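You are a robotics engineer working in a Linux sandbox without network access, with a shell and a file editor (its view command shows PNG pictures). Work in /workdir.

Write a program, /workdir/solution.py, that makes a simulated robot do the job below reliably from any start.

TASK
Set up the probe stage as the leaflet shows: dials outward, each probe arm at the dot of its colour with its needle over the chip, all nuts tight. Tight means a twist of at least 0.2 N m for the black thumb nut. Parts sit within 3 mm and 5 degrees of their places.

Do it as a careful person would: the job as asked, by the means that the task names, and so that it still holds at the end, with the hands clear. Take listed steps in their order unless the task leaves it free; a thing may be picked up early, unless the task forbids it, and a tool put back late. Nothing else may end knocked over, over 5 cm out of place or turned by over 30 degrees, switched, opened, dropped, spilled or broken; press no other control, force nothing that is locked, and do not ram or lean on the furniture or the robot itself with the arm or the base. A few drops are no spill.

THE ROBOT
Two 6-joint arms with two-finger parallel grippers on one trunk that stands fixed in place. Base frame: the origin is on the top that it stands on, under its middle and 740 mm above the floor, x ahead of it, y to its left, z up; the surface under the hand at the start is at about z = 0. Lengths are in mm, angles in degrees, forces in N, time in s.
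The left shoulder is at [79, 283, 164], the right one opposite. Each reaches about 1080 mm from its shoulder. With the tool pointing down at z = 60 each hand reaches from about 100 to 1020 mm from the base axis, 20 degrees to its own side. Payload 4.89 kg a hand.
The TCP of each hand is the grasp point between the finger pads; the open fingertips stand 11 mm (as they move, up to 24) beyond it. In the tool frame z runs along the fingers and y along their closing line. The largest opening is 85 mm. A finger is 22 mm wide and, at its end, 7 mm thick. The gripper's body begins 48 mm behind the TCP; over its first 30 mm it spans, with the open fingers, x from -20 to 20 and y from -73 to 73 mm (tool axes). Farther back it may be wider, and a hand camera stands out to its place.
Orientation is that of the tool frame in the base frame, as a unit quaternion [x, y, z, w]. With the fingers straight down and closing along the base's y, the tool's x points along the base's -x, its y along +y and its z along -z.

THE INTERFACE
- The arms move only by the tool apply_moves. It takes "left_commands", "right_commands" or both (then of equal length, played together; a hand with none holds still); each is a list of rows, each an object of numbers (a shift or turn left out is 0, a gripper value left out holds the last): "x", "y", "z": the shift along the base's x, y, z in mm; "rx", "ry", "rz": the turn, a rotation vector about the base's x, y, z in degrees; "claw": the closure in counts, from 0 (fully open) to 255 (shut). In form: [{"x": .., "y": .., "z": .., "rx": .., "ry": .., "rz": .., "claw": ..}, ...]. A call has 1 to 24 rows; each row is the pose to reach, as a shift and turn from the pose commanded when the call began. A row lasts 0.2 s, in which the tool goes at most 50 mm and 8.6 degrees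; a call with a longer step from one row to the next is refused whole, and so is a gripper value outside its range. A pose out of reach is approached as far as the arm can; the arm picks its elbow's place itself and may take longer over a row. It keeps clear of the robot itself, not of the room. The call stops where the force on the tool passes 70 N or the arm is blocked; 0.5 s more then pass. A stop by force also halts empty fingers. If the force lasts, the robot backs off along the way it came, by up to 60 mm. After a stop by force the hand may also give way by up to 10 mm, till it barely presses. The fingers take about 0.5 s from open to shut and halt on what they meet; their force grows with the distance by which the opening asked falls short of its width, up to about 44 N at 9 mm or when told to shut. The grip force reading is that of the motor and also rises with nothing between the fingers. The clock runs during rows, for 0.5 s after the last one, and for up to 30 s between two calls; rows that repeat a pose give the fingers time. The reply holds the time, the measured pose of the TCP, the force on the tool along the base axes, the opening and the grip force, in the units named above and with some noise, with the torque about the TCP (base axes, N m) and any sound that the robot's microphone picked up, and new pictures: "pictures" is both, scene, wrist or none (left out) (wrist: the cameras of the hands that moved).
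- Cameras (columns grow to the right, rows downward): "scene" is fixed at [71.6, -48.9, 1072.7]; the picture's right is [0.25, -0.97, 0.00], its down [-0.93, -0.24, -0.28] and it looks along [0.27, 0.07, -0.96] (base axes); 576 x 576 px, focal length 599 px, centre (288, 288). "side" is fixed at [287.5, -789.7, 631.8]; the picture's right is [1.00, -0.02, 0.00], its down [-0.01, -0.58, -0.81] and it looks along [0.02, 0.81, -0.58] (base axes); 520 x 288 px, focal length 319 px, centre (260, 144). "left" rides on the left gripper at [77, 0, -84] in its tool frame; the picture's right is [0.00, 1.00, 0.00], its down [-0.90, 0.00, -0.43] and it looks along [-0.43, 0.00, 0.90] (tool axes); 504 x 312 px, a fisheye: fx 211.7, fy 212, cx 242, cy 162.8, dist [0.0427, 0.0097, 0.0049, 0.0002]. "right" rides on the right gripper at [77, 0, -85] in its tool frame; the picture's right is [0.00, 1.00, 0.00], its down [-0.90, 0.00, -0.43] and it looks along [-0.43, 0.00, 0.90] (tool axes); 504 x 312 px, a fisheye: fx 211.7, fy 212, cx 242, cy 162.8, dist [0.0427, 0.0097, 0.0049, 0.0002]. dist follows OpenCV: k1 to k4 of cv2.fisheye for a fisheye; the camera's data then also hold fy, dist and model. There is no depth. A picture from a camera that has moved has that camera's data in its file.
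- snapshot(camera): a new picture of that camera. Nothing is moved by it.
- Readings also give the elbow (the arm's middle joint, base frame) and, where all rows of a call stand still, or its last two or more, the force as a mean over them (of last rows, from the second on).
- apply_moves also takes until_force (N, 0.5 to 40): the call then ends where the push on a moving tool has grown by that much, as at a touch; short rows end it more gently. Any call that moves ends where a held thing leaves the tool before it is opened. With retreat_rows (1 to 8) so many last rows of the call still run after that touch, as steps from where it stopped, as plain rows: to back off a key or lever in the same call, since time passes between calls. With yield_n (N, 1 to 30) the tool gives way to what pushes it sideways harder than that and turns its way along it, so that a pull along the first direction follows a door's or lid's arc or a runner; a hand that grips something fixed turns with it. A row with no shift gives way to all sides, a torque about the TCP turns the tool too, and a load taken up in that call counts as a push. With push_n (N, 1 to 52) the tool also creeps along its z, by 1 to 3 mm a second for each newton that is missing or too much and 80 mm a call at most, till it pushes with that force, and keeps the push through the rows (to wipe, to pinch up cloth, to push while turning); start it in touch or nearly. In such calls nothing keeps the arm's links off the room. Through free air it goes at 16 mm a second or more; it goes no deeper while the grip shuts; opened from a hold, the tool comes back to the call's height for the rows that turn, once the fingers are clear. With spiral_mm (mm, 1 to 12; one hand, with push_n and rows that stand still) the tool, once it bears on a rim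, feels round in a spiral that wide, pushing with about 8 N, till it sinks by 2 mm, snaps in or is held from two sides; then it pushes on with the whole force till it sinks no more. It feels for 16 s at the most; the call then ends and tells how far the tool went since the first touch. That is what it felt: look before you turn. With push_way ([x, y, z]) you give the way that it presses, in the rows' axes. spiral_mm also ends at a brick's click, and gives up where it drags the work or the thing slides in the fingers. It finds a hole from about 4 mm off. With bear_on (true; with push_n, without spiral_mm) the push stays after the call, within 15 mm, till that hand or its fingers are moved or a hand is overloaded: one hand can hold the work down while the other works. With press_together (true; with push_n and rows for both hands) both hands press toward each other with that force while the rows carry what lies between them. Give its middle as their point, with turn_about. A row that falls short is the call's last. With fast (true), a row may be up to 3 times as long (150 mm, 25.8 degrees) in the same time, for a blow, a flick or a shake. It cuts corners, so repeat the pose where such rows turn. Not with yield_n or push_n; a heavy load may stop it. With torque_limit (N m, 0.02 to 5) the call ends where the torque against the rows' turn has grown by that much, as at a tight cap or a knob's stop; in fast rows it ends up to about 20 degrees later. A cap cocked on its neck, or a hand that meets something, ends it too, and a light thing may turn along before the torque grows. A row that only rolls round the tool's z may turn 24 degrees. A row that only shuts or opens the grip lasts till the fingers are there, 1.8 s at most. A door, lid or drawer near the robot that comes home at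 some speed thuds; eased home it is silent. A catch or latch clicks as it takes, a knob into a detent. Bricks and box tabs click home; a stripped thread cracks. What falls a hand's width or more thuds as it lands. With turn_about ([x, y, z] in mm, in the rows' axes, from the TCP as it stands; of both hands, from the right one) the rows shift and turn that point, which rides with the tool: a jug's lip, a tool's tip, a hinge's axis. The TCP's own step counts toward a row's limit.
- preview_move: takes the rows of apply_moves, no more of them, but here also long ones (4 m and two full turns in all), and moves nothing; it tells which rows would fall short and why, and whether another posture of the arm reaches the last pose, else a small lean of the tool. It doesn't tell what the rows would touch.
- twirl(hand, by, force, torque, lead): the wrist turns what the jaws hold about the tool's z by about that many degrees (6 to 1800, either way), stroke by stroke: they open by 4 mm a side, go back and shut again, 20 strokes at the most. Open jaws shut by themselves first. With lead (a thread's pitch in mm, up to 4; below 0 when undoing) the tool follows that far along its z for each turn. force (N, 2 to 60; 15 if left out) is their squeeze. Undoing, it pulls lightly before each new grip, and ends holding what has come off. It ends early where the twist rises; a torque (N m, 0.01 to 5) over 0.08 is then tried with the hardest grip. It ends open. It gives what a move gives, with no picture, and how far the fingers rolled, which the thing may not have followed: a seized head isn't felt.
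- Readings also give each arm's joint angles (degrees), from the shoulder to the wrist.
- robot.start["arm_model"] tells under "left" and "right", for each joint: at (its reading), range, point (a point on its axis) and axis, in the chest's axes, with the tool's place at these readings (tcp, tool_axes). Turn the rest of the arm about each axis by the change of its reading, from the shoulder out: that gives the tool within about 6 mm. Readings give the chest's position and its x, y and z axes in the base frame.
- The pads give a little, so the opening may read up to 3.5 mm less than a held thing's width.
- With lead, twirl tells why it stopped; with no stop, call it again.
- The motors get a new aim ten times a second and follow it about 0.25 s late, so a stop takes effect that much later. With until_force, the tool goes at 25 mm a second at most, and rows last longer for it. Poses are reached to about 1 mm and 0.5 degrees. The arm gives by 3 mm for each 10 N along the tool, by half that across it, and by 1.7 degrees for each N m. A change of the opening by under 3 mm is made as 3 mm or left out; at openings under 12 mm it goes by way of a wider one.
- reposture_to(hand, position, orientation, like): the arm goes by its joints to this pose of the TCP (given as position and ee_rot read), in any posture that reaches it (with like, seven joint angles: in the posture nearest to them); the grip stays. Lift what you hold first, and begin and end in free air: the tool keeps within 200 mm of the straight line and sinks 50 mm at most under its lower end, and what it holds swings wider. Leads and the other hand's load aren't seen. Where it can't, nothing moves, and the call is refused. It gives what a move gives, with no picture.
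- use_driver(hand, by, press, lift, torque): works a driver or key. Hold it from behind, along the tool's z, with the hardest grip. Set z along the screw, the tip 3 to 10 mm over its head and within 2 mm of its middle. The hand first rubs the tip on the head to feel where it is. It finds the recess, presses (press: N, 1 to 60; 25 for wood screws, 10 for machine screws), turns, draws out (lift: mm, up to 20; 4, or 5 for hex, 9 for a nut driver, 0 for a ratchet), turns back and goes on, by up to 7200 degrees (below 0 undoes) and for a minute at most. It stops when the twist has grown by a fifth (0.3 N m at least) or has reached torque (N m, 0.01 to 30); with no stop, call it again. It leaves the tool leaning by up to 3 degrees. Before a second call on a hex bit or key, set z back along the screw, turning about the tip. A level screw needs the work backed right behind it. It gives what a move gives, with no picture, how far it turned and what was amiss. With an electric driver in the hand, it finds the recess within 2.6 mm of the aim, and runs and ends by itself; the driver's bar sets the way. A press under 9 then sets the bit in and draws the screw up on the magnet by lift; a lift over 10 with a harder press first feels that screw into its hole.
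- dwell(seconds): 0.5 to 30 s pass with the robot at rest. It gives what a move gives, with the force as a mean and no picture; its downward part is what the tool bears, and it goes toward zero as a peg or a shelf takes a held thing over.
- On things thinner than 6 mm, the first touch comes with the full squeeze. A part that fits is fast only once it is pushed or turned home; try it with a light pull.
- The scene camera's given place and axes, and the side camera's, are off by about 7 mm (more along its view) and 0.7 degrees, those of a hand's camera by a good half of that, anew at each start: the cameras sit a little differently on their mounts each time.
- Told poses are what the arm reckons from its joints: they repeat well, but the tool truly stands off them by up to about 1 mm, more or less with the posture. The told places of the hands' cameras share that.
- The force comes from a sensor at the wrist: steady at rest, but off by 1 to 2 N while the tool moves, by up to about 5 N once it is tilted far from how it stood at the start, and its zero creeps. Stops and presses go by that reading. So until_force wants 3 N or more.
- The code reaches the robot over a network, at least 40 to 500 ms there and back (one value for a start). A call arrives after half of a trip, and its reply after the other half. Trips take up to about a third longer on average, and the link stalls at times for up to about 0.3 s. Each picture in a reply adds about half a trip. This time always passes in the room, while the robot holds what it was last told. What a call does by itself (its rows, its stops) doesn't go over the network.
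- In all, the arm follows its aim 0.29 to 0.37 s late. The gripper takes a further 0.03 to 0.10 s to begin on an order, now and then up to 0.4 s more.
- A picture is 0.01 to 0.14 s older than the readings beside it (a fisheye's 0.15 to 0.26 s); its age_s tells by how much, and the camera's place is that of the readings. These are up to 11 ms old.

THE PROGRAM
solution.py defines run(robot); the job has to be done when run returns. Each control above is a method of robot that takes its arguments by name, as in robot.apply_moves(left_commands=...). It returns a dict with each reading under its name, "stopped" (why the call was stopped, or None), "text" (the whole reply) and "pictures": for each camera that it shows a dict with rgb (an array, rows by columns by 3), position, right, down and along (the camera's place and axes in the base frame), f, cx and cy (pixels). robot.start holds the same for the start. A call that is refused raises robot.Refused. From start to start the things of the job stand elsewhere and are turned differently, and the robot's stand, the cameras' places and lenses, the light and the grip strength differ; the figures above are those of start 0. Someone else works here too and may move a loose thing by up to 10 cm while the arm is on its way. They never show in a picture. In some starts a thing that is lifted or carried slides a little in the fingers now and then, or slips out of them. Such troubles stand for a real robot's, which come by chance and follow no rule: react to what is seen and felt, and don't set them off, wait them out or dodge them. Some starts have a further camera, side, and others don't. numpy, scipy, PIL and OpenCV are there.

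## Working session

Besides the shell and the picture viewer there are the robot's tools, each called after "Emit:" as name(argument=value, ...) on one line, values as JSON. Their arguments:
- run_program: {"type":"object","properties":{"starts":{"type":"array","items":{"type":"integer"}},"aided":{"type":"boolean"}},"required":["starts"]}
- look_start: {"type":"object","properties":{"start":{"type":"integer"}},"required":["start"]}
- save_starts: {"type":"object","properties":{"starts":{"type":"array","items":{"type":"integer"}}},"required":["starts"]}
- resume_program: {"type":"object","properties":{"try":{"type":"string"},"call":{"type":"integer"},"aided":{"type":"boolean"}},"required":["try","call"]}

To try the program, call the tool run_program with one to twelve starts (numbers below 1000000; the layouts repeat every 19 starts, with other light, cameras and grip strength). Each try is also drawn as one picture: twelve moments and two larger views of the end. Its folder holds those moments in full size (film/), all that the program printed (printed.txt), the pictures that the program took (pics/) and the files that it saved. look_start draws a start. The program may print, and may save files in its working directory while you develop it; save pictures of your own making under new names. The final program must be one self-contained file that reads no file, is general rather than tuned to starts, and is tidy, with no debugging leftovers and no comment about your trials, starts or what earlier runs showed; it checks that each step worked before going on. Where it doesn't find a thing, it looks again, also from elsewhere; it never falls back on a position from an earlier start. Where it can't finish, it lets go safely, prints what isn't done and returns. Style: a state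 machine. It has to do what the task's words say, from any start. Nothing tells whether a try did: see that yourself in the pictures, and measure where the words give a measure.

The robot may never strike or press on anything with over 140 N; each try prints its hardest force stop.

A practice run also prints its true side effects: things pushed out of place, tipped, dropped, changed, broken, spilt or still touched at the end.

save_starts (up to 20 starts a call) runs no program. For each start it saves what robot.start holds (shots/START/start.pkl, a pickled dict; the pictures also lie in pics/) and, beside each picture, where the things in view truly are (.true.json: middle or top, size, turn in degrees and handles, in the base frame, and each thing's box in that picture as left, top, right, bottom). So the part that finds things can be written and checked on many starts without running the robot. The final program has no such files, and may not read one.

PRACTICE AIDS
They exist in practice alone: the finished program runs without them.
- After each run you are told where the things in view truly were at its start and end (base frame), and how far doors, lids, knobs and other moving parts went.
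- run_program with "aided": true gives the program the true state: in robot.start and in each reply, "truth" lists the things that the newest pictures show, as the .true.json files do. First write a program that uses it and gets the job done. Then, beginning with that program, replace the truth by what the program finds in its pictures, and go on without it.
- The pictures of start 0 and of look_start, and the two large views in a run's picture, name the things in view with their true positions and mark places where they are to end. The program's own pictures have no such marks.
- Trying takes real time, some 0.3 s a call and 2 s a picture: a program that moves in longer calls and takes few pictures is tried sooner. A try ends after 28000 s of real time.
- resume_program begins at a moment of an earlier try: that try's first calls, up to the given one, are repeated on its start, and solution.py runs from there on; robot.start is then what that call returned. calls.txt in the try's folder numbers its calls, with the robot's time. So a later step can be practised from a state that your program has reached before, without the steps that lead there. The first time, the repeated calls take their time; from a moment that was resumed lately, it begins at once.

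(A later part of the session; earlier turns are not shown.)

```bash
cd /workdir && cat dev/src/46_search.py dev/src/48_bench.py
```

```text
# --------------------------------------------------------------------------------------
# Finding the parts: colour evidence leads to rough poses, and the edges make them exact
# --------------------------------------------------------------------------------------

def ramp(value, no, yes):
    return np.clip((value - no) / (yes - no), 0, 1)


class Ground:
    """The height of whatever the parts can lie on."""

    CORNER, SPACING, SHAPE = np.array([-200.0, -800.0]), 2.0, (800, 480)

    def __init__(self, solids):
        self.heights = np.zeros(self.SHAPE, np.float32)
        outlines = []
        for T, half, is_round in zip(solids.frames, solids.halves, solids.rounds):
            section = circle(np.zeros(3), 1, 16) if is_round else np.array(rectangle(-1, 1, -1, 1, 0))
            outlines.append(apply(T, np.vstack([section + Z, section - Z]) * half))
        for corners in sorted(outlines, key=lambda c: c[:, 2].max()):
            cv2.fillConvexPoly(self.heights, cv2.convexHull(self.cells(corners).astype(np.int32)), corners[:, 2].max())

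    def cells(self, points):
        return np.clip(np.rint((points[..., :2] - self.CORNER) / self.SPACING), 0, np.array(self.SHAPE[::-1]) - 1)

    def under(self, points):
        cells = self.cells(points).astype(int)
        return self.heights[cells[..., 1], cells[..., 0]]


class View:
    """A picture with, for each pixel, how well it fits each colour and how far the eye is free."""

    COARSE = 3

    def __init__(self, picture, bench):
        self.picture, self.eye = picture, picture.eye[:3, 3]
        width, height = picture.size
        pixels = level_grid(0, width, 0, height, 0, self.COARSE)[..., :2] + (self.COARSE - 1) / 2
        rays = picture.rays(pixels).reshape(-1, 3)
        plate, board = (solids.depths(self.eye, rays) for solids in (PLATE.at(bench.stage), BOARD.at(bench.board)))
        robot = np.minimum((picture.hand.grown(1.5) + MAST).depths(self.eye, rays),
                           sphere_depths(picture.spheres, self.eye, rays))
        robot[~picture.inside(pixels, 1).ravel()] = 0
        self.free = np.minimum(robot, np.minimum(plate, board) + 8).reshape(pixels.shape[:2])
        on_plate, on_board = (cv2.resize(mask.reshape(pixels.shape[:2]).astype(np.uint8), (width, height),
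                                         interpolation=cv2.INTER_NEAREST) > 0
                              for mask in (plate < robot, board < np.minimum(plate, robot)))
        self.layers = self.colour_layers(picture.image, on_plate, on_board)

    @staticmethod
    def colour_layers(image, on_plate, on_board):
        """Scores from -1 to 1; the board's pink serves as the white balance."""
        logs = np.log(cv2.GaussianBlur(image, (0, 0), 0.5) + 6)
        red, blue, light = logs[..., 0] - logs[..., 1], logs[..., 2] - logs[..., 1], image.max(axis=2)
        reference = on_board & (light > 90) & (light < 245)
        if reference.sum() > 2000:
            red = red - np.clip(np.median(red[reference]) - 0.11, -0.08, 0.08)
            blue = blue - np.clip(np.median(blue[reference]) - 0.01, -0.08, 0.08)
        around = cv2.blur(cv2.morphologyEx(light, cv2.MORPH_CLOSE, np.ones((61, 61))), (15, 15))
        black = np.maximum(ramp(light / (around + 1), 0.7, 0.42), ramp(light, 65, 40))
        pale = ramp(red, 0.075, 0.025) * ramp(red, -0.3, -0.17) * ramp(np.abs(blue - 0.05), 0.3, 0.15)
        if on_plate.sum() > 500:
            plate = np.median(light[on_plate])
            black = np.where(on_plate, np.minimum(black, ramp(light / plate, 1.0, 0.6)), black)
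            pale = np.where(on_plate, pale * ramp(light / plate, 1.0, 1.5), pale)
        layers = {RED: ramp(red, 0.35, 0.7) * ramp(blue, -0.7, -0.4),
                  BLUE: ramp(blue, 0.27, 0.5),
                  YELLOW: ramp(blue, -0.15, -0.45) * ramp(red, -0.35, -0.15) * ramp(red, 0.8, 0.5),
                  GREEN: ramp(red, -0.25, -0.5) * ramp(blue, -0.1, -0.3)}
        vivid = np.max(list(layers.values()), axis=0)
        layers[BLACK] = black * (1 - vivid * ramp(light, 35, 70))
        layers[PALE] = pale * (1 - ramp(light / (around + 1), 0.55, 0.35)) * ramp(light, 45, 75)
        return np.stack([2 * layers[colour] - 1 for colour in sorted(layers)], axis=-1).astype(np.float16)

    def evidence(self, points, colours):
        """For each point its colour's score there, and whether it can be seen."""
        local = (points - self.eye.astype(np.float32)) @ self.picture.eye[:3, :3].astype(np.float32)
        pixels = np.clip(np.rint(self.picture.pixels(local)), 0, self.picture.size - 1).astype(int)
        column, row = pixels[..., 0], pixels[..., 1]
        seen = np.linalg.norm(local, axis=-1) < self.free[row // self.COARSE, column // self.COARSE]
        return self.layers[row, column, colours] * seen, seen

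    def weight(self, point):
        return min(1.0, 170 / np.linalg.norm(self.eye - point)) ** 1.5


def best_views(views, point, count=4):
    """The nearest views that show a place, from directions that differ."""
    patch = np.vstack([circle(point, 12, 4), point])
    rest = [(v.weight(point) * v.evidence(patch, PALE)[1].mean() ** 2, v) for v in views]
    chosen = []
    while len(chosen) < count and rest:
        merit, view = max(rest, key=lambda item: item[0])
        if merit < 0.08:
            break
        chosen.append(view)
        rest = [(m * (0.5 if angle(v.eye - point, view.eye - point) < 20 else 1), v) for m, v in rest if v is not view]
    return chosen


def likeness(kind, views, places, turns):
    """For many poses of a part's centre: the colour evidence, and its share of what could be seen."""
    points, normals, colours, weights = kind.skin
    evidence, seen = np.zeros((2, len(places)))
    for view in views:
        sight = (np.einsum("ni,nij->nj", view.eye - places, turns) @ kind.SIGHTS.T).argmax(axis=1)
        world = places[:, None].astype(np.float32) + points[sight] @ turns.transpose(0, 2, 1).astype(np.float32)
        score, visible = view.evidence(world, colours[sight])
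        mirroring = (colours[sight] == PALE) & (np.einsum("nmj,nj->nm", normals[sight], turns[:, 2]) < 0.5)
        weight = view.weight(places[0]) * weights[sight]
        evidence += weight * (score * ~mirroring).mean(axis=1)
        seen += weight * (visible & ~mirroring).mean(axis=1)
    return evidence / sum(v.weight(places[0]) for v in views), evidence / (seen + 1e-3)


def resting_turn(up):
    """A rotation that puts this axis of a part upward."""
    return np.eye(3) if up[2] > 0.5 else turn(X, 180) if up[2] < -0.5 else turn(np.cross(up, Z), 90)


def rough_poses(kind, views, ground, point, radius):
    """Evolves poses on the ground round a place; returns the best of the kinds of pose that differ."""
    random = np.random.default_rng(0)
    count = int(np.clip(radius ** 2 * 3, 1000, 4000))
    grid = spread(count, 3)
    places = point + np.insert(radius * (2 * grid[:, :2] - 1), 2, 0, axis=1)
    ways = np.array([resting_turn(up) for up in kind.ups])[np.maximum(np.arange(count) % (len(kind.ups) + 2) - 2, 0)]
    leans = random.normal(0, 22, (count, 3)) * [1, 1, 0] * (random.random((count, 1)) < 0.3)
    turns = Rotation.from_rotvec(leans, degrees=True) * Rotation.from_rotvec(2 * np.pi * grid[:, 2:] * Z)
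    turns, lifts = turns.as_matrix() @ ways, np.zeros(count)
    for step in (1.0, 0.8, 0.6, 0.45, 0.3, 0.2, 0.15, 0.0):
        feet = (kind.feet - kind.centre) @ turns.transpose(0, 2, 1)
        places[:, 2] = (ground.under(places[:, None] + feet) - feet[..., 2]).max(axis=1) + lifts
        off_level = np.degrees(np.arccos(np.clip((turns[:, 2] @ kind.ups.T).max(axis=1), -1, 1)))
        scores = likeness(kind, views, places, turns)[0] - 0.001 * np.minimum(off_level, 25) - 0.004 * np.abs(lifts)
        axes = turns[:, :, 2:] if kind.is_round else turns
        leaders, left = [], scores.copy()
        while len(leaders) < (10 if step > 0.5 else 6) and left.max() > -9:
            leaders.append(left.argmax())
            alike = np.einsum("nij,ij->nj", axes, axes[leaders[-1]]).min(axis=1) > 0.8
            left[alike & (np.linalg.norm(places - places[leaders[-1]], axis=1) < 14)] = -9
        if step == 0:
            return [(scores[i], pose(places[i] - turns[i] @ kind.centre, turns[i])) for i in leaders]
        parents = np.tile(leaders, 45)
        size = step * random.random((len(parents), 1)) * (np.arange(len(parents)) >= len(leaders))[:, None]
        tilting, lifting = random.random((2, len(parents), 1)) < [[[0.5]], [[0.15]]]
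        spins = random.normal(0, 1, (len(parents), 3)) * size * (22 * Z + (28 if kind.is_round else 14) * tilting * (X + Y))
        places = places[parents] + random.normal(0, 7, (len(parents), 3)) * size
        turns = Rotation.from_rotvec(spins, degrees=True).as_matrix() @ turns[parents]
        lifts = np.clip(lifts[parents] + (random.normal(0, 12, size.shape) * size * lifting)[:, 0], -8, 35)


def needle_evidence(picture, ends):
    """The length in pixels of the thin line that a picture shows between these ends."""
    a, b = picture.project(ends)
    length = np.linalg.norm(b - a)
    if length < 6 or not picture.shows(ends, margin=6).all():
        return 0.0
    across = unit(b - a)[::-1] * [1, -1]
    shares, offsets, slants = np.meshgrid(np.linspace(0.25, 0.95, 12), np.arange(-1, 1.1, 0.5), np.arange(-1.5, 1.6, 0.75))
    points = a + shares[..., None] * (b - a) + (offsets + slants * shares)[..., None] * across
    middle = picture.sample(points)
    left, right = (picture.sample(points + side * across) - middle for side in (2, -2))
    ridge = np.linalg.norm(np.median(np.clip(left, np.minimum(right, 0), np.maximum(right, 0)), axis=1), axis=-1)
    return length * float(ramp(ridge.max(), 1.5, 6))


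class Sighting:
    """A part's pose, how well the views confirm it, and its lead over other readings of them."""

    def __init__(self, kind, T, support=1.0, share=1.0, merit=0.0):
        self.kind, self.pose, self.support, self.share, self.merit = kind, T, support, share, merit
        self.lead = np.inf

    @property
    def is_plausible(self):
        """Good enough where the part is expected."""
        return self.support > 0.33 and self.support + 0.5 * max(self.share, 0.1) > 0.6

    @property
    def is_convincing(self):
        """Good enough anywhere."""
        return self.support > (0.4 if self.share > 0.15 else 0.75) and self.support + 0.5 * self.share > 0.66

    @property
    def centre(self):
        return apply(self.pose, self.kind.centre)

    @property
    def solids(self):
        return self.kind.solids.at(self.pose)

    def overlaps(self, other):
        return bool(other.solids.distance(apply(self.pose, self.kind.cloud)).min() < -3.5)

    def resembles(self, other):
        axes = [2] if self.kind.is_round else [0, 2]
        return (np.linalg.norm(self.centre - other.centre) < 8
                and all(angle(self.pose[:3, i], other.pose[:3, i]) < 30 for i in axes))


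class Search:
    """The search for one part in a few views."""

    LOOSE, SNUG = (3, 3, 3, 8, 8, 10), (1.5, 1.5, 1.5, 5, 5, 5)

    def __init__(self, kind, views, bench, without=None):
        self.kind, self.views = kind, views
        self.ground, self.others = bench.ground(without), bench.screens(without)
        self.studs = apply(bench.stage, STUD_AXES)

    def gap(self, T):
        """How far the part would float above the ground."""
        feet = apply(T, self.kind.feet)
        return float((feet[:, 2] - self.ground.under(feet)).min())

    def is_pierced(self, T):
        """Tells whether a stud would run through the part where it has no bore."""
        studs = apply(inverse(T), self.studs)
        return bool(np.any((self.kind.solids.distance(studs) < -0.5) & (np.hypot(*studs[:, :2].T) > 3.5)))

    def sharpen(self, T, spreads, reaches=(4, 3, 2, 1.5, 1.5), axes=None):
        """Fits the edges; the spreads are along and about the given or the base axes, at the part's centre."""
        kind, pictures = self.kind, [view.picture for view in self.views]
        middle = pose(apply(T, kind.centre), axes)
        relative = inverse(middle) @ T
        x, support, length = fit_edges(pictures, kind, lambda x, p: (p.eye, nudged(middle, x) @ relative),
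                                       spreads, reaches, self.others.near(middle[:3, 3], 120))
        T = nudged(middle, x) @ relative
        centre = apply(T, kind.centre)
        evidence, share = (float(v[0]) for v in likeness(kind, self.views, centre[None], T[None, :3, :3]))
        scale = sum(p.focal[0] / np.linalg.norm(p.eye[:3, 3] - centre) for p in pictures)
        merit = (support - 0.35) * length + 60 * scale * evidence + 10 * (T[2, 2] > 0.8)
        merit -= 3 * np.clip(abs(self.gap(T)) - 3, 0, 6) + 150 * self.is_pierced(T)
        if kind.needle is not None:
            merit += 2 * sum(needle_evidence(p, apply(T, kind.needle)) for p in pictures)
        return Sighting(kind, T, support, share, merit)

    def level_off(self, sighting):
        """Lays a part flat on the ground where that fits the pictures about as well."""
        kind, T = self.kind, sighting.pose
        ups = kind.ups @ T[:3, :3].T
        if kind.is_round:
            ups[-1] = unit(Z - T[2, 2] * T[:3, 2])
        up = ups[ups[:, 2].argmax()]
        if angle(up, Z) > (9 if kind.is_round else 5):
            return sighting
        R = turn(np.cross(up, Z), angle(up, Z)) @ T[:3, :3]
        T = pose(sighting.centre - R @ kind.centre, R)
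        flat = self.sharpen(T, (2, 2, 2, 0.1, 0.1, 4), (2, 1.5, 1.5))
        return flat if flat.support > sighting.support - 0.03 else sighting

    def shaken(self, sighting):
        """The best of the fits that start a little off a sighting."""
        for axis, side in itertools.product(range(4), (1, -1)):
            middle = pose(sighting.centre)
            step = np.zeros(6)
            if axis < 2:
                step[3:] = 10 * side * sighting.pose[:3, np.argsort(np.abs(sighting.pose[2, :3]))[axis]]
            else:
                step[:3] = 4.5 * side * (unit(self.views[0].eye - sighting.centre), Z)[axis - 2]
            trial = self.sharpen(nudged(middle, step) @ inverse(middle) @ sighting.pose, self.LOOSE, (3, 2.5, 2, 1.5))
            sighting = max(sighting, trial, key=lambda s: s.merit)
        return sighting

    def among_twins(self, sightings):
        """The best of the sightings and of its twins, with its lead over those that differ from it."""
        best = self.shaken(max(sightings, key=lambda s: s.merit))
        sightings = sightings + [best]
        sightings += [self.sharpen(best.pose @ twin, self.SNUG, (3, 2, 1.5, 1.5)) for twin in self.kind.twins]
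        first, best = best, max(sightings, key=lambda s: s.merit)
        if best is not first:
            best = self.shaken(best)
        lead = best.merit - max((s.merit for s in sightings if not s.resembles(best)), default=0.0)
        best = self.level_off(best)
        best.lead = lead
        if self.kind is CARRIER:
            best.pose = max((best.pose @ pose(R=turn(Z, quarter)) for quarter in range(0, 360, 90)), key=self.chip_pattern)
        return best

    def chip_pattern(self, T):
        """How much redder the chip is on its yellow squares than on its blue ones."""
        cells = apply(T, CHIP_SQUARES)
        return sum(v.weight(cells[0]) * v.picture.shows(cells).all()
                   * (v.picture.sample(v.picture.project(cells))[:, 0] @ [1, 1, 1, -1, -1, -1]) for v in self.views)

    def around(self, point, radius, hints=()):
        """The best sighting round a place, or None; the hints are poses worth trying."""
        if not self.views:
            return None
        guesses = rough_poses(self.kind, self.views, self.ground, point, radius)
        poses = [T for score, T in guesses[:4] if score > max(0.03, 0.6 * guesses[0][0])] + list(hints)
        sightings = [self.sharpen(T, self.LOOSE) for T in poses]
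        if not any(s.support > (0.27 if s.share > 0 else 0.55) for s in sightings):
            return None
        best = self.among_twins(sightings)
        return best if best.is_plausible else None


def top_view(views, grid, colours):
    """For a grid of points: how far the views agree on one of these colours there."""
    total, weights = np.zeros((2, *grid.shape[:-1]))
    for view in views:
        rays = view.eye - grid
        distance = np.linalg.norm(rays, axis=-1)
        weight = (rays[..., 2] / distance * np.minimum(1, 200 / distance)) ** 2
        scores, seen = zip(*(view.evidence(grid.astype(np.float32), colour) for colour in colours))
        total += weight * (np.max(scores, axis=0) + seen[0])
        weights += 2 * weight * seen[0]
    return total / (weights + 0.02)


def likely_places(kind, views, ground, area):
    """The places where a patch of this part's colours and size stands out, the plainest first."""
    spacing = 3.0
    colours, height, size = kind.patch
    grid = level_grid(*area, 0, spacing)
    grid[..., 2] = np.minimum(ground.under(grid), PLATE_TOP) + height
    agreement = top_view(views, grid, colours)
    inner, outer = (cv2.GaussianBlur(agreement, (0, 0), share * size / spacing) for share in (0.5, 1.6))
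    contrast = inner - outer
    peaks = (contrast == ndimage.maximum_filter(contrast, 11)) & (contrast > 0.1)
    return grid[peaks][np.argsort(-contrast[peaks])]
# --------------------------------------------------------------------------------------
# What is known of the bench
# --------------------------------------------------------------------------------------

class Bench:
    """The stage, the leaflet, and the parts that lie loose or sit in their places."""

    STOCK = {PROBE_ARMS[RED]: 1, PROBE_ARMS[BLUE]: 1, PROBE_ARMS[GREEN]: 1, CHUCK: 1, PROBE_ARMS[YELLOW]: 1,
             POSITIONER: 4, CARRIER: 1, NUT: 4}

    def __init__(self):
        self.stage, self.board, self.leaflet = None, None, leaflet_space(-450, 450)
        self.loose, self.fitted = [], []

    def place_stage(self, T):
        """Notes where the stage stands; what is fitted moves with it, and the board stays where it was."""
        T = pose((*T[:2, 3], 0), turn(Z, heading(T[:, 0])))
        for part in self.fitted:
            part.pose = T @ inverse(self.stage) @ part.pose
        self.stage = T

    @property
    def furniture(self):
        return MAST + BACK_WALL + self.leaflet

    def blanket(self, height):
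        """The furniture, with a layer over the table and over the stage that holds all that lies there."""
        solids = self.furniture + box((-400, -1200, -100), (1200, 1200, height))
        if self.stage is None:
            return solids + box((100, -400, 0), (450, 400, STUD_TOP + 10))
        solids += box((-75, -110, 0), (75, 110, STUD_TOP + 6)).at(self.stage)
        for part in self.loose:
            if apply(part.pose, part.kind.feet)[:, 2].max() > height:
                solids += part.solids.grown(10)
        return solids

    def fitted_solids(self, without=None):
        return sum((part.solids for part in self.fitted if part is not without), Solids())

    def screens(self, without=None):
        """What may stand between a camera and a part."""
        others = (part.kind.core.at(part.pose) for part in self.loose + self.fitted if part is not without)
        return sum(others, STAGE.core.at(self.stage))

    def obstacles(self, without=None):
        """What a hand must not touch; loose parts are less sure than the rest."""
        solids = self.furniture + TABLE + BOARD.at(self.board) + STAGE.solids.at(self.stage)
        loose = (part.solids.grown(1.2) for part in self.loose if part is not without)
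        return sum(loose, solids + self.fitted_solids(without))

    def ground(self, without=None):
        return Ground(BOARD.at(self.board) + PLATE.at(self.stage) + self.fitted_solids(without))

    def search(self, kind, views, without=None):
        return Search(kind, views, self, without)

    def missing(self, kind):
        return self.STOCK[kind] - sum(part.kind is kind for part in self.loose + self.fitted)

    def forget(self, part):
        self.loose, self.fitted = ([other for other in parts if other is not part] for parts in (self.loose, self.fitted))

    def revise(self, views, centre_part):
        """Brings the neighbours of a part up to date with close views of it."""
        middle = centre_part.centre
        for part in [p for p in self.loose if p is not centre_part and np.linalg.norm(p.centre - middle) < 130]:
            showing = [view for view in views if view.picture.shows(apply(part.pose, part.kind.feet)).mean() > 0.8]
            if len(showing) > 1:
                seen = self.search(part.kind, showing, part).sharpen(part.pose, Search.SNUG)
                if seen.support > 0.5 and seen.is_convincing:
                    part.pose = seen.pose
                elif seen.support < 0.3 and seen.share < 0:
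                    self.forget(part)
        self.take_stock(views, (middle[0] - 130, middle[0] + 130, middle[1] - 130, middle[1] + 130))

    def find_leaflet(self, views):
        """Narrows the room that is kept for the leaflet to the run of paper behind the board."""
        ys = np.arange(-450, 451, 5.0)
        line_behind = np.column_stack([np.full(len(ys), 560.0), ys, np.zeros(len(ys))])
        paper = np.convolve(top_view(views, line_behind, [PALE, BLACK]), np.ones(85) / 85, "same")
        if paper.max() > 0.6:
            self.leaflet = leaflet_space(ys[paper.argmax()] - 240, ys[paper.argmax()] + 240)

    def take_stock(self, views, area):
        """Adds the parts that are still missing, as far as the views show them within an area."""
        ground = self.ground()
        for kind in self.STOCK:
            if self.missing(kind) <= 0:
                continue
            taken = sum((part.solids for part in self.loose + self.fitted), self.furniture)
            places = [p for p in likely_places(kind, views, ground, area) if taken.distance(p)[0] > 5]
            found = []
            for place in places[:self.missing(kind) + 6]:
                if sum(part.support > 0.5 for part in found) >= self.missing(kind):
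                    break
                part = self.search(kind, best_views(views, place)).around(place, 20)
                if part and part.is_convincing and not any(part.overlaps(other) for other in self.loose + self.fitted):
                    rivals = [other for other in found if part.overlaps(other)]
                    if all(part.support > other.support for other in rivals):
                        found = [other for other in found if other not in rivals] + [part]
            self.loose += sorted(found, key=lambda part: -part.support - 0.5 * part.share)[:self.missing(kind)]
```

```bash
cd /workdir && cat dev/src/30_model.py dev/src/35_kit.py dev/src/40_picture.py dev/src/44_stage.py
```

```text
# --------------------------------------------------------------------------------------
# Shape models: solids with their colours, and edges
# --------------------------------------------------------------------------------------

RED, BLUE, YELLOW, GREEN, BLACK, PALE = range(6)
COLOUR_NAMES = {RED: "red", BLUE: "blue", YELLOW: "yellow", GREEN: "green"}


def line(a, b, darker=(0, 0, 0), piece=4.0):
    """Edge pieces as rows of point, half tangent, the way to the darker side if known, and weight."""
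    a, b = np.array(a, float), np.array(b, float)
    n = max(1, round(np.linalg.norm(b - a) / piece))
    points = a + (np.arange(n)[:, None] + 0.5) / n * (b - a)
    return np.hstack([points, np.tile((b - a) / (2 * n), (n, 1)), np.tile(darker, (n, 1)), np.ones((n, 1))])


def loop(corners, dark=0, piece=4.0):
    """A polygon's edges; dark is 1 where it is darker inside and -1 where it is brighter."""
    corners = np.array(corners, float)
    return np.vstack([line(a, b, dark * unit(corners.mean(axis=0) - (a + b) / 2), piece)
                      for a, b in zip(corners, np.roll(corners, -1, axis=0))])


def rectangle(x0, x1, y0, y1, z):
    return [(x0, y0, z), (x1, y0, z), (x1, y1, z), (x0, y1, z)]


def circle(centre, radius, count, axis=Z):
    turns = np.arange(count) * 2 * np.pi / count
    return centre + radius * np.column_stack([np.cos(turns), np.sin(turns)]) @ frame_along(axis)[:, :2].T


def ring(centre, radius, dark=0, axis=Z, weight=1.0):
    count = int(np.clip(radius * 1.6, 12, 40))
    out = circle(np.zeros(3), 1.0, count, axis)
    return np.hstack([centre + radius * out, np.cross(axis, out) * np.pi * radius / count, -dark * out,
                      np.full((count, 1), weight)])


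def moved_edges(edges, T):
    return np.hstack([apply(T, edges[:, :3]), edges[:, 3:6] @ T[:3, :3].T, edges[:, 6:9] @ T[:3, :3].T,
                      edges[:, 9:]])


class Model:
    """A rigid thing: its solids, its sharp edges and its round sides (a, b, radius, dark)."""

    def __init__(self, solids, edges, barrels=()):
        self.solids, self.edges, self.barrels = solids, np.vstack(edges), barrels
        self.core = solids.grown(-0.12)

    def outline(self, eye):
        """The edge pieces that an eye in the model's frame sees."""
        edges = [self.edges]
        for a, b, radius, dark in self.barrels:
            a, b = np.array(a, float), np.array(b, float)
            side = unit(np.cross(b - a, eye - a))
            edges += [line(a + s * radius * side, b + s * radius * side, -dark * s * side) for s in (1, -1)]
        edges = np.vstack(edges)
        return np.split(edges[~self.core.hide(edges[:, :3], eye)], (3, 6, 9), axis=1)


class Kind(Model):
    """A kind of loose part.

    pieces: its solids, each with a colour and the weight of that colour as evidence
    ups: its axes that may point up at rest, the upright one first
    twins: turns about its centre after which it looks much the same
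    patch: its colours, height and half width as seen from above
    flanks: where to grip it, as the pose of a zone with the closing line along y, and its half sizes
    """

    SIGHTS = unit(np.column_stack([np.cos(np.arange(160) * 2.39996), np.sin(np.arange(160) * 2.39996),
                                   np.tan(np.arcsin(np.linspace(-0.994, 0.994, 160)))]))
    SAMPLES = 72

    def __init__(self, name, pieces, edges, barrels, *, centre, ups, twins, patch, flanks, is_round=False, needle=None):
        super().__init__(sum((solids for solids, _, _ in pieces), Solids()), edges, barrels)
        self.name, self.pieces, self.patch, self.flanks = name, pieces, patch, flanks
        self.is_round, self.needle = is_round, needle
        self.centre, self.ups = np.array(centre, float), np.array(ups, float)
        self.twins = [pose(self.centre - R @ self.centre, R) for R in twins]
        self.cloud = self.solids.surface(4.0)
        corners = self.solids.surface(9.0)
        self.feet = corners[self.solids.distance(corners + 0.5 * unit(corners - self.centre)) > 0]

    def skin(self):
        """For each line of sight: evenly weighted points, their normals and colours, and the whole weight."""
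        points, normals, colours = [], [], []
        for solids, colour, weight in self.pieces:
            p, n = solids.facets(4.0 / weight)
            bare = self.solids.distance(p + 0.05 * n) > 0
            points += list(p[bare])
            normals += list(n[bare])
            colours += [colour] * bare.sum()
        points, normals, picks, weights = np.array(points), np.array(normals), [], []
        for sight in self.SIGHTS:
            seen = ~self.solids.hide(points + 0.1 * normals, self.centre + 300 * sight)
            shares = np.cumsum(np.maximum(normals @ sight, 0) * seen)
            picks.append(np.searchsorted(shares, (np.arange(self.SAMPLES) + 0.5) / self.SAMPLES * shares[-1]))
            weights.append(shares[-1])
        return ((points - self.centre).astype(np.float32)[picks], normals.astype(np.float32)[picks],
                np.array(colours)[picks], np.array(weights) / max(weights))


# --------------------------------------------------------------------------------------
# The kit. A part's frame lies at the foot of its bore, with x pointing outward
# --------------------------------------------------------------------------------------

BOARD_TOP, PLATE_TOP, STUD_TOP = 8.0, 26.0, 80.0
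STATIONS = (58.0, 122.0, -122.0, -58.0)
STUD_RADIUS, DOT_RADIUS = 82.0, 122.0


def station_frame(direction, height=0.0):
    return pose(R=turn(Z, direction)) @ pose((STUD_RADIUS, 0, height))


def stage_model():
    """The base plate, in a frame on the table under its centre pin."""
    z = PLATE_TOP
    solids = box((-94.5, -129.5, 0), (94.5, 129.5, z)) + cylinder((0, 0, z), (0, 0, z + 8), 5)
    edges = [loop(rectangle(-94.1, 94.1, -129, 129, z), 0, 8), ring((0, 0, z + 8), 4.2),
             loop(rectangle(-89.3, -76.7, -25, 25, z), -1)]
    barrels = []
    for direction in STATIONS:
        T = station_frame(direction)
        fittings = cylinder((0, 0, z), (0, 0, STUD_TOP - 1), 3)
        marks = [ring((DOT_RADIUS - STUD_RADIUS, 0, z), 7, -1), ring((0, 0, STUD_TOP), 2)]
        for end in (1, -1):
            outer, inner, short, top = 26.3 * end, 23.6 * end, 16.3 * end, z + 7
            fittings += box((outer, -18.3, z), (inner, 18.3, top))
            marks += [line((outer, -18.3, top), (outer, 18.3, top), end * X),
                      line((inner, -15.6, top), (inner, 15.6, top))]
            for side in (1, -1):
                fittings += box((outer, 18.3 * side, z), (short, 15.6 * side, top))
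                marks.append(line((outer, 18.3 * side, top), (short, 18.3 * side, top), side * Y, 5))
        solids += fittings.at(T)
        edges.append(moved_edges(np.vstack(marks), T))
        barrels.append((apply(T, (0, 0, 64)), apply(T, (0, 0, 76)), 3, 0))
    return Model(solids, edges, barrels)


def board_solids():
    """The kit board with the rests for the probe arms, in the stage's frame."""
    solids = box((-108, -380, -10), (212, 380, BOARD_TOP))
    for x, y in itertools.product((-23, -76), (-256, -220, 220, 256)):
        solids += box((x - 12, y - 4, 0), (x + 12, y + 4, 16))
    return solids


def disc(radius, z0, z1):
    return cylinder((0, 0, z0), (0, 0, z1), radius)


def upright_edges(x0, x1, half_width, height):
    return [line((x, y, 0), (x, y, height)) for x in (x0, x1) for y in (-half_width, half_width)]


def round_flanks(radius, z0, z1):
    return [(pose((0, 0, (z0 + z1) / 2), turn(Z, way)), (0, radius, (z1 - z0) / 2)) for way in range(0, 180, 15)]


def box_flanks(centre, x, y, z):
    return [(pose(centre), (x, y, z)), (pose(centre, turn(X, 90)), (x, z, y))]


def chuck_kind():
    wall = Solids()
    for direction in range(0, 360, 20):
        wall += box((19.3, -4.4, 12), (26.4, 4.4, 16)).at(pose(R=turn(Z, direction)))
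    edges = [ring((0, 0, 0), 26.8), ring((0, 0, 16), 26.5), ring((0, 0, 16), 19.3), ring((0, 0, 12), 19.2),
             ring((0, 0, -0.1), 5.5, 1)]
    pieces = [(disc(26.8, 0, 12) + wall, YELLOW, 0.5), (disc(5.5, -0.1, 1), BLACK, 1)]
    return Kind("chuck", pieces, edges, [((0, 0, 0), (0, 0, 16), 26.8, 0)], centre=(0, 0, 8), ups=[Z, -Z, X],
                twins=[turn(X, 180)], patch=([YELLOW], 14, 26), flanks=round_flanks(26.8, 0, 16), is_round=True)


def carrier_kind():
    edges = [ring((0, 0, 0), 18), ring((0, 0, 13), 18), loop(rectangle(-11.5, 11.5, -11.5, 11.5, 14.2), 1),
             loop(rectangle(-5.8, 5.8, -5.8, 5.8, 15), -1)]
    pieces = [(disc(18, 0, 13), PALE, 1), (box((-11.5, -11.5, 13), (11.5, 11.5, 14.2)), BLACK, 2),
              (box((-5.8, -5.8, 14), (5.8, 5.8, 15)), PALE, 0.3)]
    return Kind("chip carrier", pieces, edges, [((0, 0, 0), (0, 0, 13), 18, 0)], centre=(0, 0, 7), ups=[Z, -Z, X],
                twins=[turn(X, 180), turn(Z, 45)], patch=([PALE, BLACK], 13, 17), flanks=round_flanks(18, 0, 13),
                is_round=True)


def positioner_kind():
    dial = (26.3, 0, 20), (34.8, 0, 20)
    body = box((-22, -14, 0), (22, 14, 30))
    edges = [loop(rectangle(-22, 22, -14, 14, 0)), loop(rectangle(-22.1, 22.1, -14.1, 14.1, 10.4), 0, 8),
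             ring(dial[0], 6.5, 1, X, 2), ring(dial[1], 6.5, 1, X, 2)]
    edges += [ring((0, 0, z), 3.7, 1, weight=3) for z in (-0.1, 30.1)] + upright_edges(-22, 22, 14, 34)
    for side in (1, -1):
        body += box((-22, 7.8 * side, 30), (22, 14 * side, 34))
        edges += [loop(rectangle(-22, 22, 7.8 * side, 14 * side, 34)), line((22 * side, -6.5, 30), (22 * side, 6.5, 30))]
    pieces = [(body, PALE, 1), (cylinder(*dial, 6.5), BLACK, 3), (disc(3.7, -0.1, 30.1), BLACK, 5)]
    return Kind("positioner", pieces, edges, [(*dial, 6.5, 1)], centre=(0, 0, 17), ups=[Z, Y, -Y, X, -Z],
                twins=[turn(axis, 180) for axis in (X, Y, Z)] + [turn(X, 90), turn(X, -90)],
                patch=([PALE], 32, 16), flanks=box_flanks((0, 0, 17), 22, 14, 17))


def arm_kind(colour):
    rod, needle = ((-26, 0, 7), (-62.5, 0, 7)), np.array([(-62.5, 0, 7), (-76, 0, -2.5)])
    edges = [loop(rectangle(-26, 22, -6, 6, z)) for z in (0, 12)] + upright_edges(-26, 22, 6, 12)
    edges += [ring((0, 0, z), 3.65, 1, weight=3) for z in (-0.1, 12.1)] + [line((-62.5, -1, 7), (-62.5, 1, 7))]
    pieces = [(box((-26, -6, 0), (22, 6, 12)), colour, 1), (cylinder(*rod, 1.75), YELLOW, 2),
              (disc(3.65, -0.1, 12.1), BLACK, 4), (cylinder(*needle, 0.5), PALE, 0.01)]
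    return Kind(f"{COLOUR_NAMES[colour]} probe arm", pieces, edges, [(*rod, 1.75, 0)], centre=(-2, 0, 6),
                ups=[Z, Y, -Y, -X, -Z], twins=[turn(X, roll) for roll in (90, 180, 270)], patch=([colour], 11, 9),
                flanks=box_flanks((-2, 0, 6), 24, 6, 6), needle=needle)


def nut_kind():
    edges = [ring((0, 0, 4), 12.8, 1), ring((0, 0, 13.5), 12.8), ring((0, 0, 0), 7.5), ring((0, 0, 14), 4.8, -1),
             ring((0, 0, 14.1), 3, 1)]
    pieces = [(disc(12.8, 4, 13.5) + disc(7.5, 0, 4), BLACK, 2), (disc(4.8, 13, 14), YELLOW, 6),
              (disc(3, 13.5, 14.1), BLACK, 1)]
    barrels = [((0, 0, 4), (0, 0, 13.5), 12.8, 1), ((0, 0, 0), (0, 0, 4), 7.5, 1)]
    return Kind("thumb nut", pieces, edges, barrels, centre=(0, 0, 8.5), ups=[Z, -Z, X], twins=[turn(X, 180)],
                patch=([BLACK, YELLOW], 12, 13), flanks=round_flanks(12.8, 4, 13.5), is_round=True)


CHUCK, CARRIER, POSITIONER, NUT = chuck_kind(), carrier_kind(), positioner_kind(), nut_kind()
PROBE_ARMS = {colour: arm_kind(colour) for colour in COLOUR_NAMES}
CHIP_SQUARES = np.array([(s * x, s * y, 15) for s in (1, -1) for x, y in ((-1.4, 4.3), (1.4, 1.4), (4.3, -1.4))])
STAGE = stage_model()
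STUD_AXES = np.array([station_frame(way, z)[:3, 3] for way in STATIONS for z in np.arange(PLATE_TOP, STUD_TOP, 1.0)])
PLATE = box((-94.5, -129.5, 0), (94.5, 129.5, PLATE_TOP))
BOARD = board_solids()
TABLE = box((-400, -1200, -100), (1200, 1200, 0))
BACK_WALL = box((705, -1200, 0), (900, 1200, 900))


def leaflet_space(y0, y1):
    """The wedge that the leaflet takes up, leaning back behind the board."""
    slope = pose((489, 0, 0), turn(Y, 35))
    return box((0, y0, -20), (250, y1, 335)).at(slope)


# --------------------------------------------------------------------------------------
# Pictures, and fitting the edges of a model to them
# --------------------------------------------------------------------------------------

class Picture:
    """A hand camera's picture with its place, the hand's pose and the hand's own outline."""

    FIELD = 1.08

    def __init__(self, data, tool, opening, mount, spheres):
        u, _, vt = np.linalg.svd(np.column_stack([data["right"], data["down"], data["along"]]))
        self.told = pose(data["position"], u @ vt)
        self.eye = nudged(self.told, mount)
        self.tool, self.spheres = tool, spheres
        self.hand = (pads(opening) + linkage(opening)).at(tool)
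        self.focal = np.array([data["f"], data["fy"]], float)
        self.centre = np.array([data["cx"], data["cy"]], float)
        self.distortion = np.array(data["dist"], float)
        self.image = cv2.GaussianBlur(np.asarray(data["rgb"], np.float32), (0, 0), 0.6)
        self.size = np.array(self.image.shape[1::-1])

    def bend(self, theta):
        k, t = self.distortion, theta * theta
        return theta * (1 + t * (k[0] + t * (k[1] + t * (k[2] + t * k[3]))))

    def pixels(self, local):
        """Pixels of points that are given in the camera's frame."""
        r = np.hypot(local[..., 0], local[..., 1]) + 1e-9
        scale = self.bend(np.arctan2(r, local[..., 2])) / r
        return local[..., :2] * scale[..., None] * self.focal + self.centre

    def project(self, points):
        return self.pixels(apply(inverse(self.eye), points))

    def rays(self, pixels):
        flat = (np.asarray(pixels, float) - self.centre) / self.focal
        r = np.linalg.norm(flat, axis=-1, keepdims=True) + 1e-9
        table = np.linspace(0, 1.5, 300)
        theta = np.interp(r, self.bend(table), table)
        return np.concatenate([flat / r * np.sin(theta), np.cos(theta)], axis=-1) @ self.eye[:3, :3].T

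    def on_level(self, pixels, height):
        """Where the rays of these pixels meet a level plane."""
        rays = self.rays(pixels)
        return self.eye[:3, 3] + rays * (height - self.eye[2, 3]) / np.minimum(rays[..., 2:], -0.05)

    def inside(self, pixels, margin=4):
        return (np.all((pixels > margin) & (pixels < self.size - 1 - margin), axis=-1)
                & (np.linalg.norm((pixels - self.centre) / self.focal, axis=-1) < self.FIELD))

    def shows(self, points, solids=MAST, margin=12):
        """Tells for each point whether it is in the picture with none of the robot before it."""
        eye = self.eye[:3, 3]
        return (self.inside(self.project(points), margin) & ~(self.hand + solids).hide(points, eye)
                & (sphere_depths(self.spheres, eye, unit(points - eye)) > np.linalg.norm(points - eye, axis=1)))

    def sample(self, pixels, layer=None):
        layer = self.image if layer is None else layer
        flat = pixels.reshape(-1, 2).astype(np.float32)
        rows = np.concatenate([flat, np.zeros((1024 - len(flat) % 1024, 2), np.float32)]).reshape(-1, 1024, 2)
        values = cv2.remap(layer, rows, None, cv2.INTER_LINEAR, borderMode=cv2.BORDER_REPLICATE)
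        return values.reshape(-1, *layer.shape[2:])[:len(flat)].reshape(pixels.shape[:-1] + layer.shape[2:])


class Edges:
    """What one picture shows of a model's edges: for each piece, the line that it was found on."""

    STEP = 0.5

    def __init__(self, picture, model, T, reach, others):
        eye = picture.eye[:3, 3]
        points, tangents, darker, telling = model.outline(apply(inverse(T), eye))
        world = apply(T, points)
        pixels = picture.project(world)
        along = picture.project(world + tangents @ T[:3, :3].T) - pixels
        seen = picture.inside(pixels) & (np.linalg.norm(along, axis=1) > 0.4)
        seen[seen] = ~(picture.hand.grown(0.8) + others).hide(world[seen], eye)
        self.picture, self.points = picture, points[seen]
        pixels, along, darker = pixels[seen], along[seen], darker[seen]
        self.normals = unit(along[:, ::-1] * [1, -1])
        self.lines, self.weights, self.found = np.zeros((3, len(pixels)))
        self.lengths = self.own_lengths(pixels, along) * telling[seen, 0]
        if not len(pixels):
            return
        sign = np.sign(((picture.project(world[seen] + darker @ T[:3, :3].T) - pixels) * self.normals).sum(axis=1))
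        sign[~darker.any(axis=1)] = 0
        offsets = np.arange(-reach - 1, reach + 1.01, self.STEP)
        grid = (pixels[:, None, None] + np.array([-0.67, 0, 0.67])[:, None, None] * along[:, None, None]
                + offsets[:, None] * self.normals[:, None, None])
        profile = picture.sample(grid).mean(axis=1)
        slope = profile[:, 2:] - profile[:, :-2]
        strength = np.sqrt((slope ** 2).mean(axis=2)) * (slope.sum(axis=2) * sign[:, None] <= 0)
        middle = strength[:, 1:-1]
        peaks = middle * ((middle >= strength[:, :-2]) & (middle > strength[:, 2:]))
        best = (np.sqrt(peaks) * np.exp(-0.5 * (offsets[2:-2] / reach) ** 2)).argmax(axis=1)
        row = np.arange(len(best))
        low, top, high = strength[row, best], peaks[row, best], strength[row, best + 2]
        self.found = offsets[best + 2] + self.STEP * np.clip(
            0.5 * (low - high) / np.minimum(low - 2 * top + high, -1e-6), -0.5, 0.5)
        self.lines = (pixels * self.normals).sum(axis=1) + self.found
        faint = 2.5 + 0.025 * profile.mean(axis=(1, 2))
        self.weights = top ** 3 / (top ** 3 + faint ** 3)

    def own_lengths(self, pixels, along):
        """The pieces' lengths in pixels, shared out where several fall on the same line."""
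        lengths = 2 * np.linalg.norm(along, axis=1)
        apart = pixels[None] - pixels[:, None]
        across, ahead = (np.abs(np.einsum("ijk,ik->ij", apart, way)) for way in (self.normals, unit(along)))
        overlap = np.clip(((lengths[None] + lengths[:, None]) / 2 - ahead) / lengths[:, None], 0, 1)
        overlap *= np.clip(2 - across, 0, 1) * (np.abs(self.normals @ self.normals.T) > 0.9)
        return lengths / overlap.sum(axis=1)

    def misses(self, relative):
        """Distances in pixels from the found lines, for the model's pose in the camera's frame."""
        return (self.picture.pixels(apply(relative, self.points)) * self.normals).sum(axis=1) - self.lines


def fit_edges(pictures, model, poses, spreads, reaches, others=Solids()):
    """Finds the parameters that put the model's edges on those of the pictures.

    poses(x, picture) gives the camera's and the model's pose; x starts at zero and is drawn
    there as if it had the standard deviations in spreads. Returns x, the share of the visible
    edges that the pictures confirm, and their length in pixels.
    """
    x, scale = np.zeros(len(spreads)), np.asarray(spreads, float)

    def misses(at):
        pairs = (poses(at, e.picture) for e in edges)
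        return np.concatenate([e.misses(inverse(eye) @ T) for e, (eye, T) in zip(edges, pairs)])

    for reach in reaches:
        edges = []
        for picture in pictures:
            picture.eye, T = poses(x, picture)
            edges.append(Edges(picture, model, T, reach, others))
        weights = np.concatenate([e.weights for e in edges])
        if len(weights) < 8:
            return x, 0.0, 0.0
        miss = misses(x)
        slopes = np.column_stack([(misses(x + 0.01 * d) - miss) / 0.01 for d in np.eye(len(x))])
        step, noise = np.zeros(len(x)), max(0.35, reach / 4)
        for width in (2.0, 1.4, 1.0, 1.0):
            w = weights / (1 + ((miss + slopes @ step) / (width * noise * 1.5)) ** 2) ** 2 / (2 * noise) ** 2
            step = np.linalg.solve(slopes.T @ (slopes * w[:, None]) + np.diag(scale ** -2),
                                   -slopes.T @ (w * miss) - x / scale ** 2)
        x = x + step
    lengths = np.concatenate([e.lengths for e in edges])
    return x, float(np.average(weights * np.exp(-0.5 * (misses(x) / 0.6) ** 2), weights=lengths)), lengths.sum()


def fit_pose(pictures, model, T, spreads, reaches=(4, 3, 2, 1.5, 1.5), others=Solids()):
    """Refines a model's pose; the spreads are along and about its own axes."""
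    x, support, _ = fit_edges(pictures, model, lambda x, p: (p.eye, nudged(T, x)), spreads, reaches, others)
    return nudged(T, x), support


# --------------------------------------------------------------------------------------
# Finding the stage, and the cameras' places on their mounts
# --------------------------------------------------------------------------------------

def level_grid(x0, x1, y0, y1, z, spacing):
    xs, ys = np.meshgrid(np.arange(x0, x1, spacing), np.arange(y0, y1, spacing))
    return np.stack([xs, ys, np.full(xs.shape, z)], axis=-1)


def yellowness(rgb):
    return np.log((rgb[..., :2].min(axis=-1) + 8) / (rgb[..., 2] + 8))


def find_stage(picture):
    """Looks for a dark rectangle of the plate's size with a yellow label at its front."""
    spacing = 3.0
    grid = level_grid(90, 560, -450, 450, PLATE_TOP, spacing)
    shown = picture.shows(grid.reshape(-1, 3), margin=4).reshape(grid.shape[:2])
    rgb = picture.sample(picture.project(grid))
    brightness, grey = rgb.mean(axis=2), np.abs(np.log((rgb[..., 0] + 8) / (rgb[..., 1] + 8))) < 0.2
    best, best_support = None, 0.3
    for share in (0.7, 0.6, 0.5):
        dark = shown & grey & (brightness < share * np.percentile(brightness[shown], 80))
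        dark = ndimage.binary_fill_holes(ndimage.binary_closing(dark, iterations=1))
        dark = cv2.morphologyEx(dark.astype(np.uint8), cv2.MORPH_OPEN, np.ones((13, 13)))
        for contour in cv2.findContours(dark, cv2.RETR_EXTERNAL, cv2.CHAIN_APPROX_SIMPLE)[0]:
            centre, size, yaw = cv2.minAreaRect(contour)
            if np.abs(np.sort(size) * spacing - [190, 260]).max() > 35:
                continue
            yaw += 90 * (size[0] > size[1])
            guesses = [pose((*(grid[0, 0, :2] + np.multiply(centre, spacing)), 0), turn(Z, yaw + half))
                       for half in (0, 180)]
            label = level_grid(-92, -72, -20, 20, PLATE_TOP, 2.0)
            guess = max(guesses, key=lambda T: yellowness(picture.sample(picture.project(apply(T, label)))).mean())
            T, support = fit_pose([picture], STAGE, guess, (10, 10, 10, 1, 1, 5), (8, 6, 4, 3, 2, 1.5))
            if support > best_support:
                best, best_support = pose((*T[:2, 3], 0), turn(Z, heading(T[:, 0]))), support
    return best


def calibrate(pictures, stage, others):
    """The camera's offset on its mount and the stage's pose, from pictures of the stage."""
    def poses(x, picture):
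        return nudged(picture.told, x[:6]), nudged(stage, [x[6], x[7], 0, 0, 0, x[8]])

    x, support, _ = fit_edges(pictures, STAGE, poses, (5, 5, 8, 1, 1, 1, 8, 8, 3),
                              (12, 9, 7, 5, 4, 3, 2, 1.5, 1.5), others)
    return x[:6], poses(x, pictures[0])[1], support


def dot_colours(pictures, stage):
    """The colour of the dot at each station."""
    hues = np.zeros((len(STATIONS), 3))
    for (i, direction), picture in itertools.product(enumerate(STATIONS), pictures):
        dot = apply(stage @ pose(R=turn(Z, direction)), circle((DOT_RADIUS, 0, PLATE_TOP), 3, 8))
        rgb = np.log(picture.sample(picture.project(dot[picture.shows(dot, STAGE.core.at(stage))])) + 8)
        hues[i] += (rgb - rgb.mean(axis=1, keepdims=True)).sum(axis=0)
    ideal = unit([(2, -1, -1), (-1, 0, 1), (1, 1, -2), (-1, 1.5, -0.5)])
    return max(itertools.permutations(COLOUR_NAMES), key=lambda order: (unit(hues) * ideal[list(order)]).sum())
```

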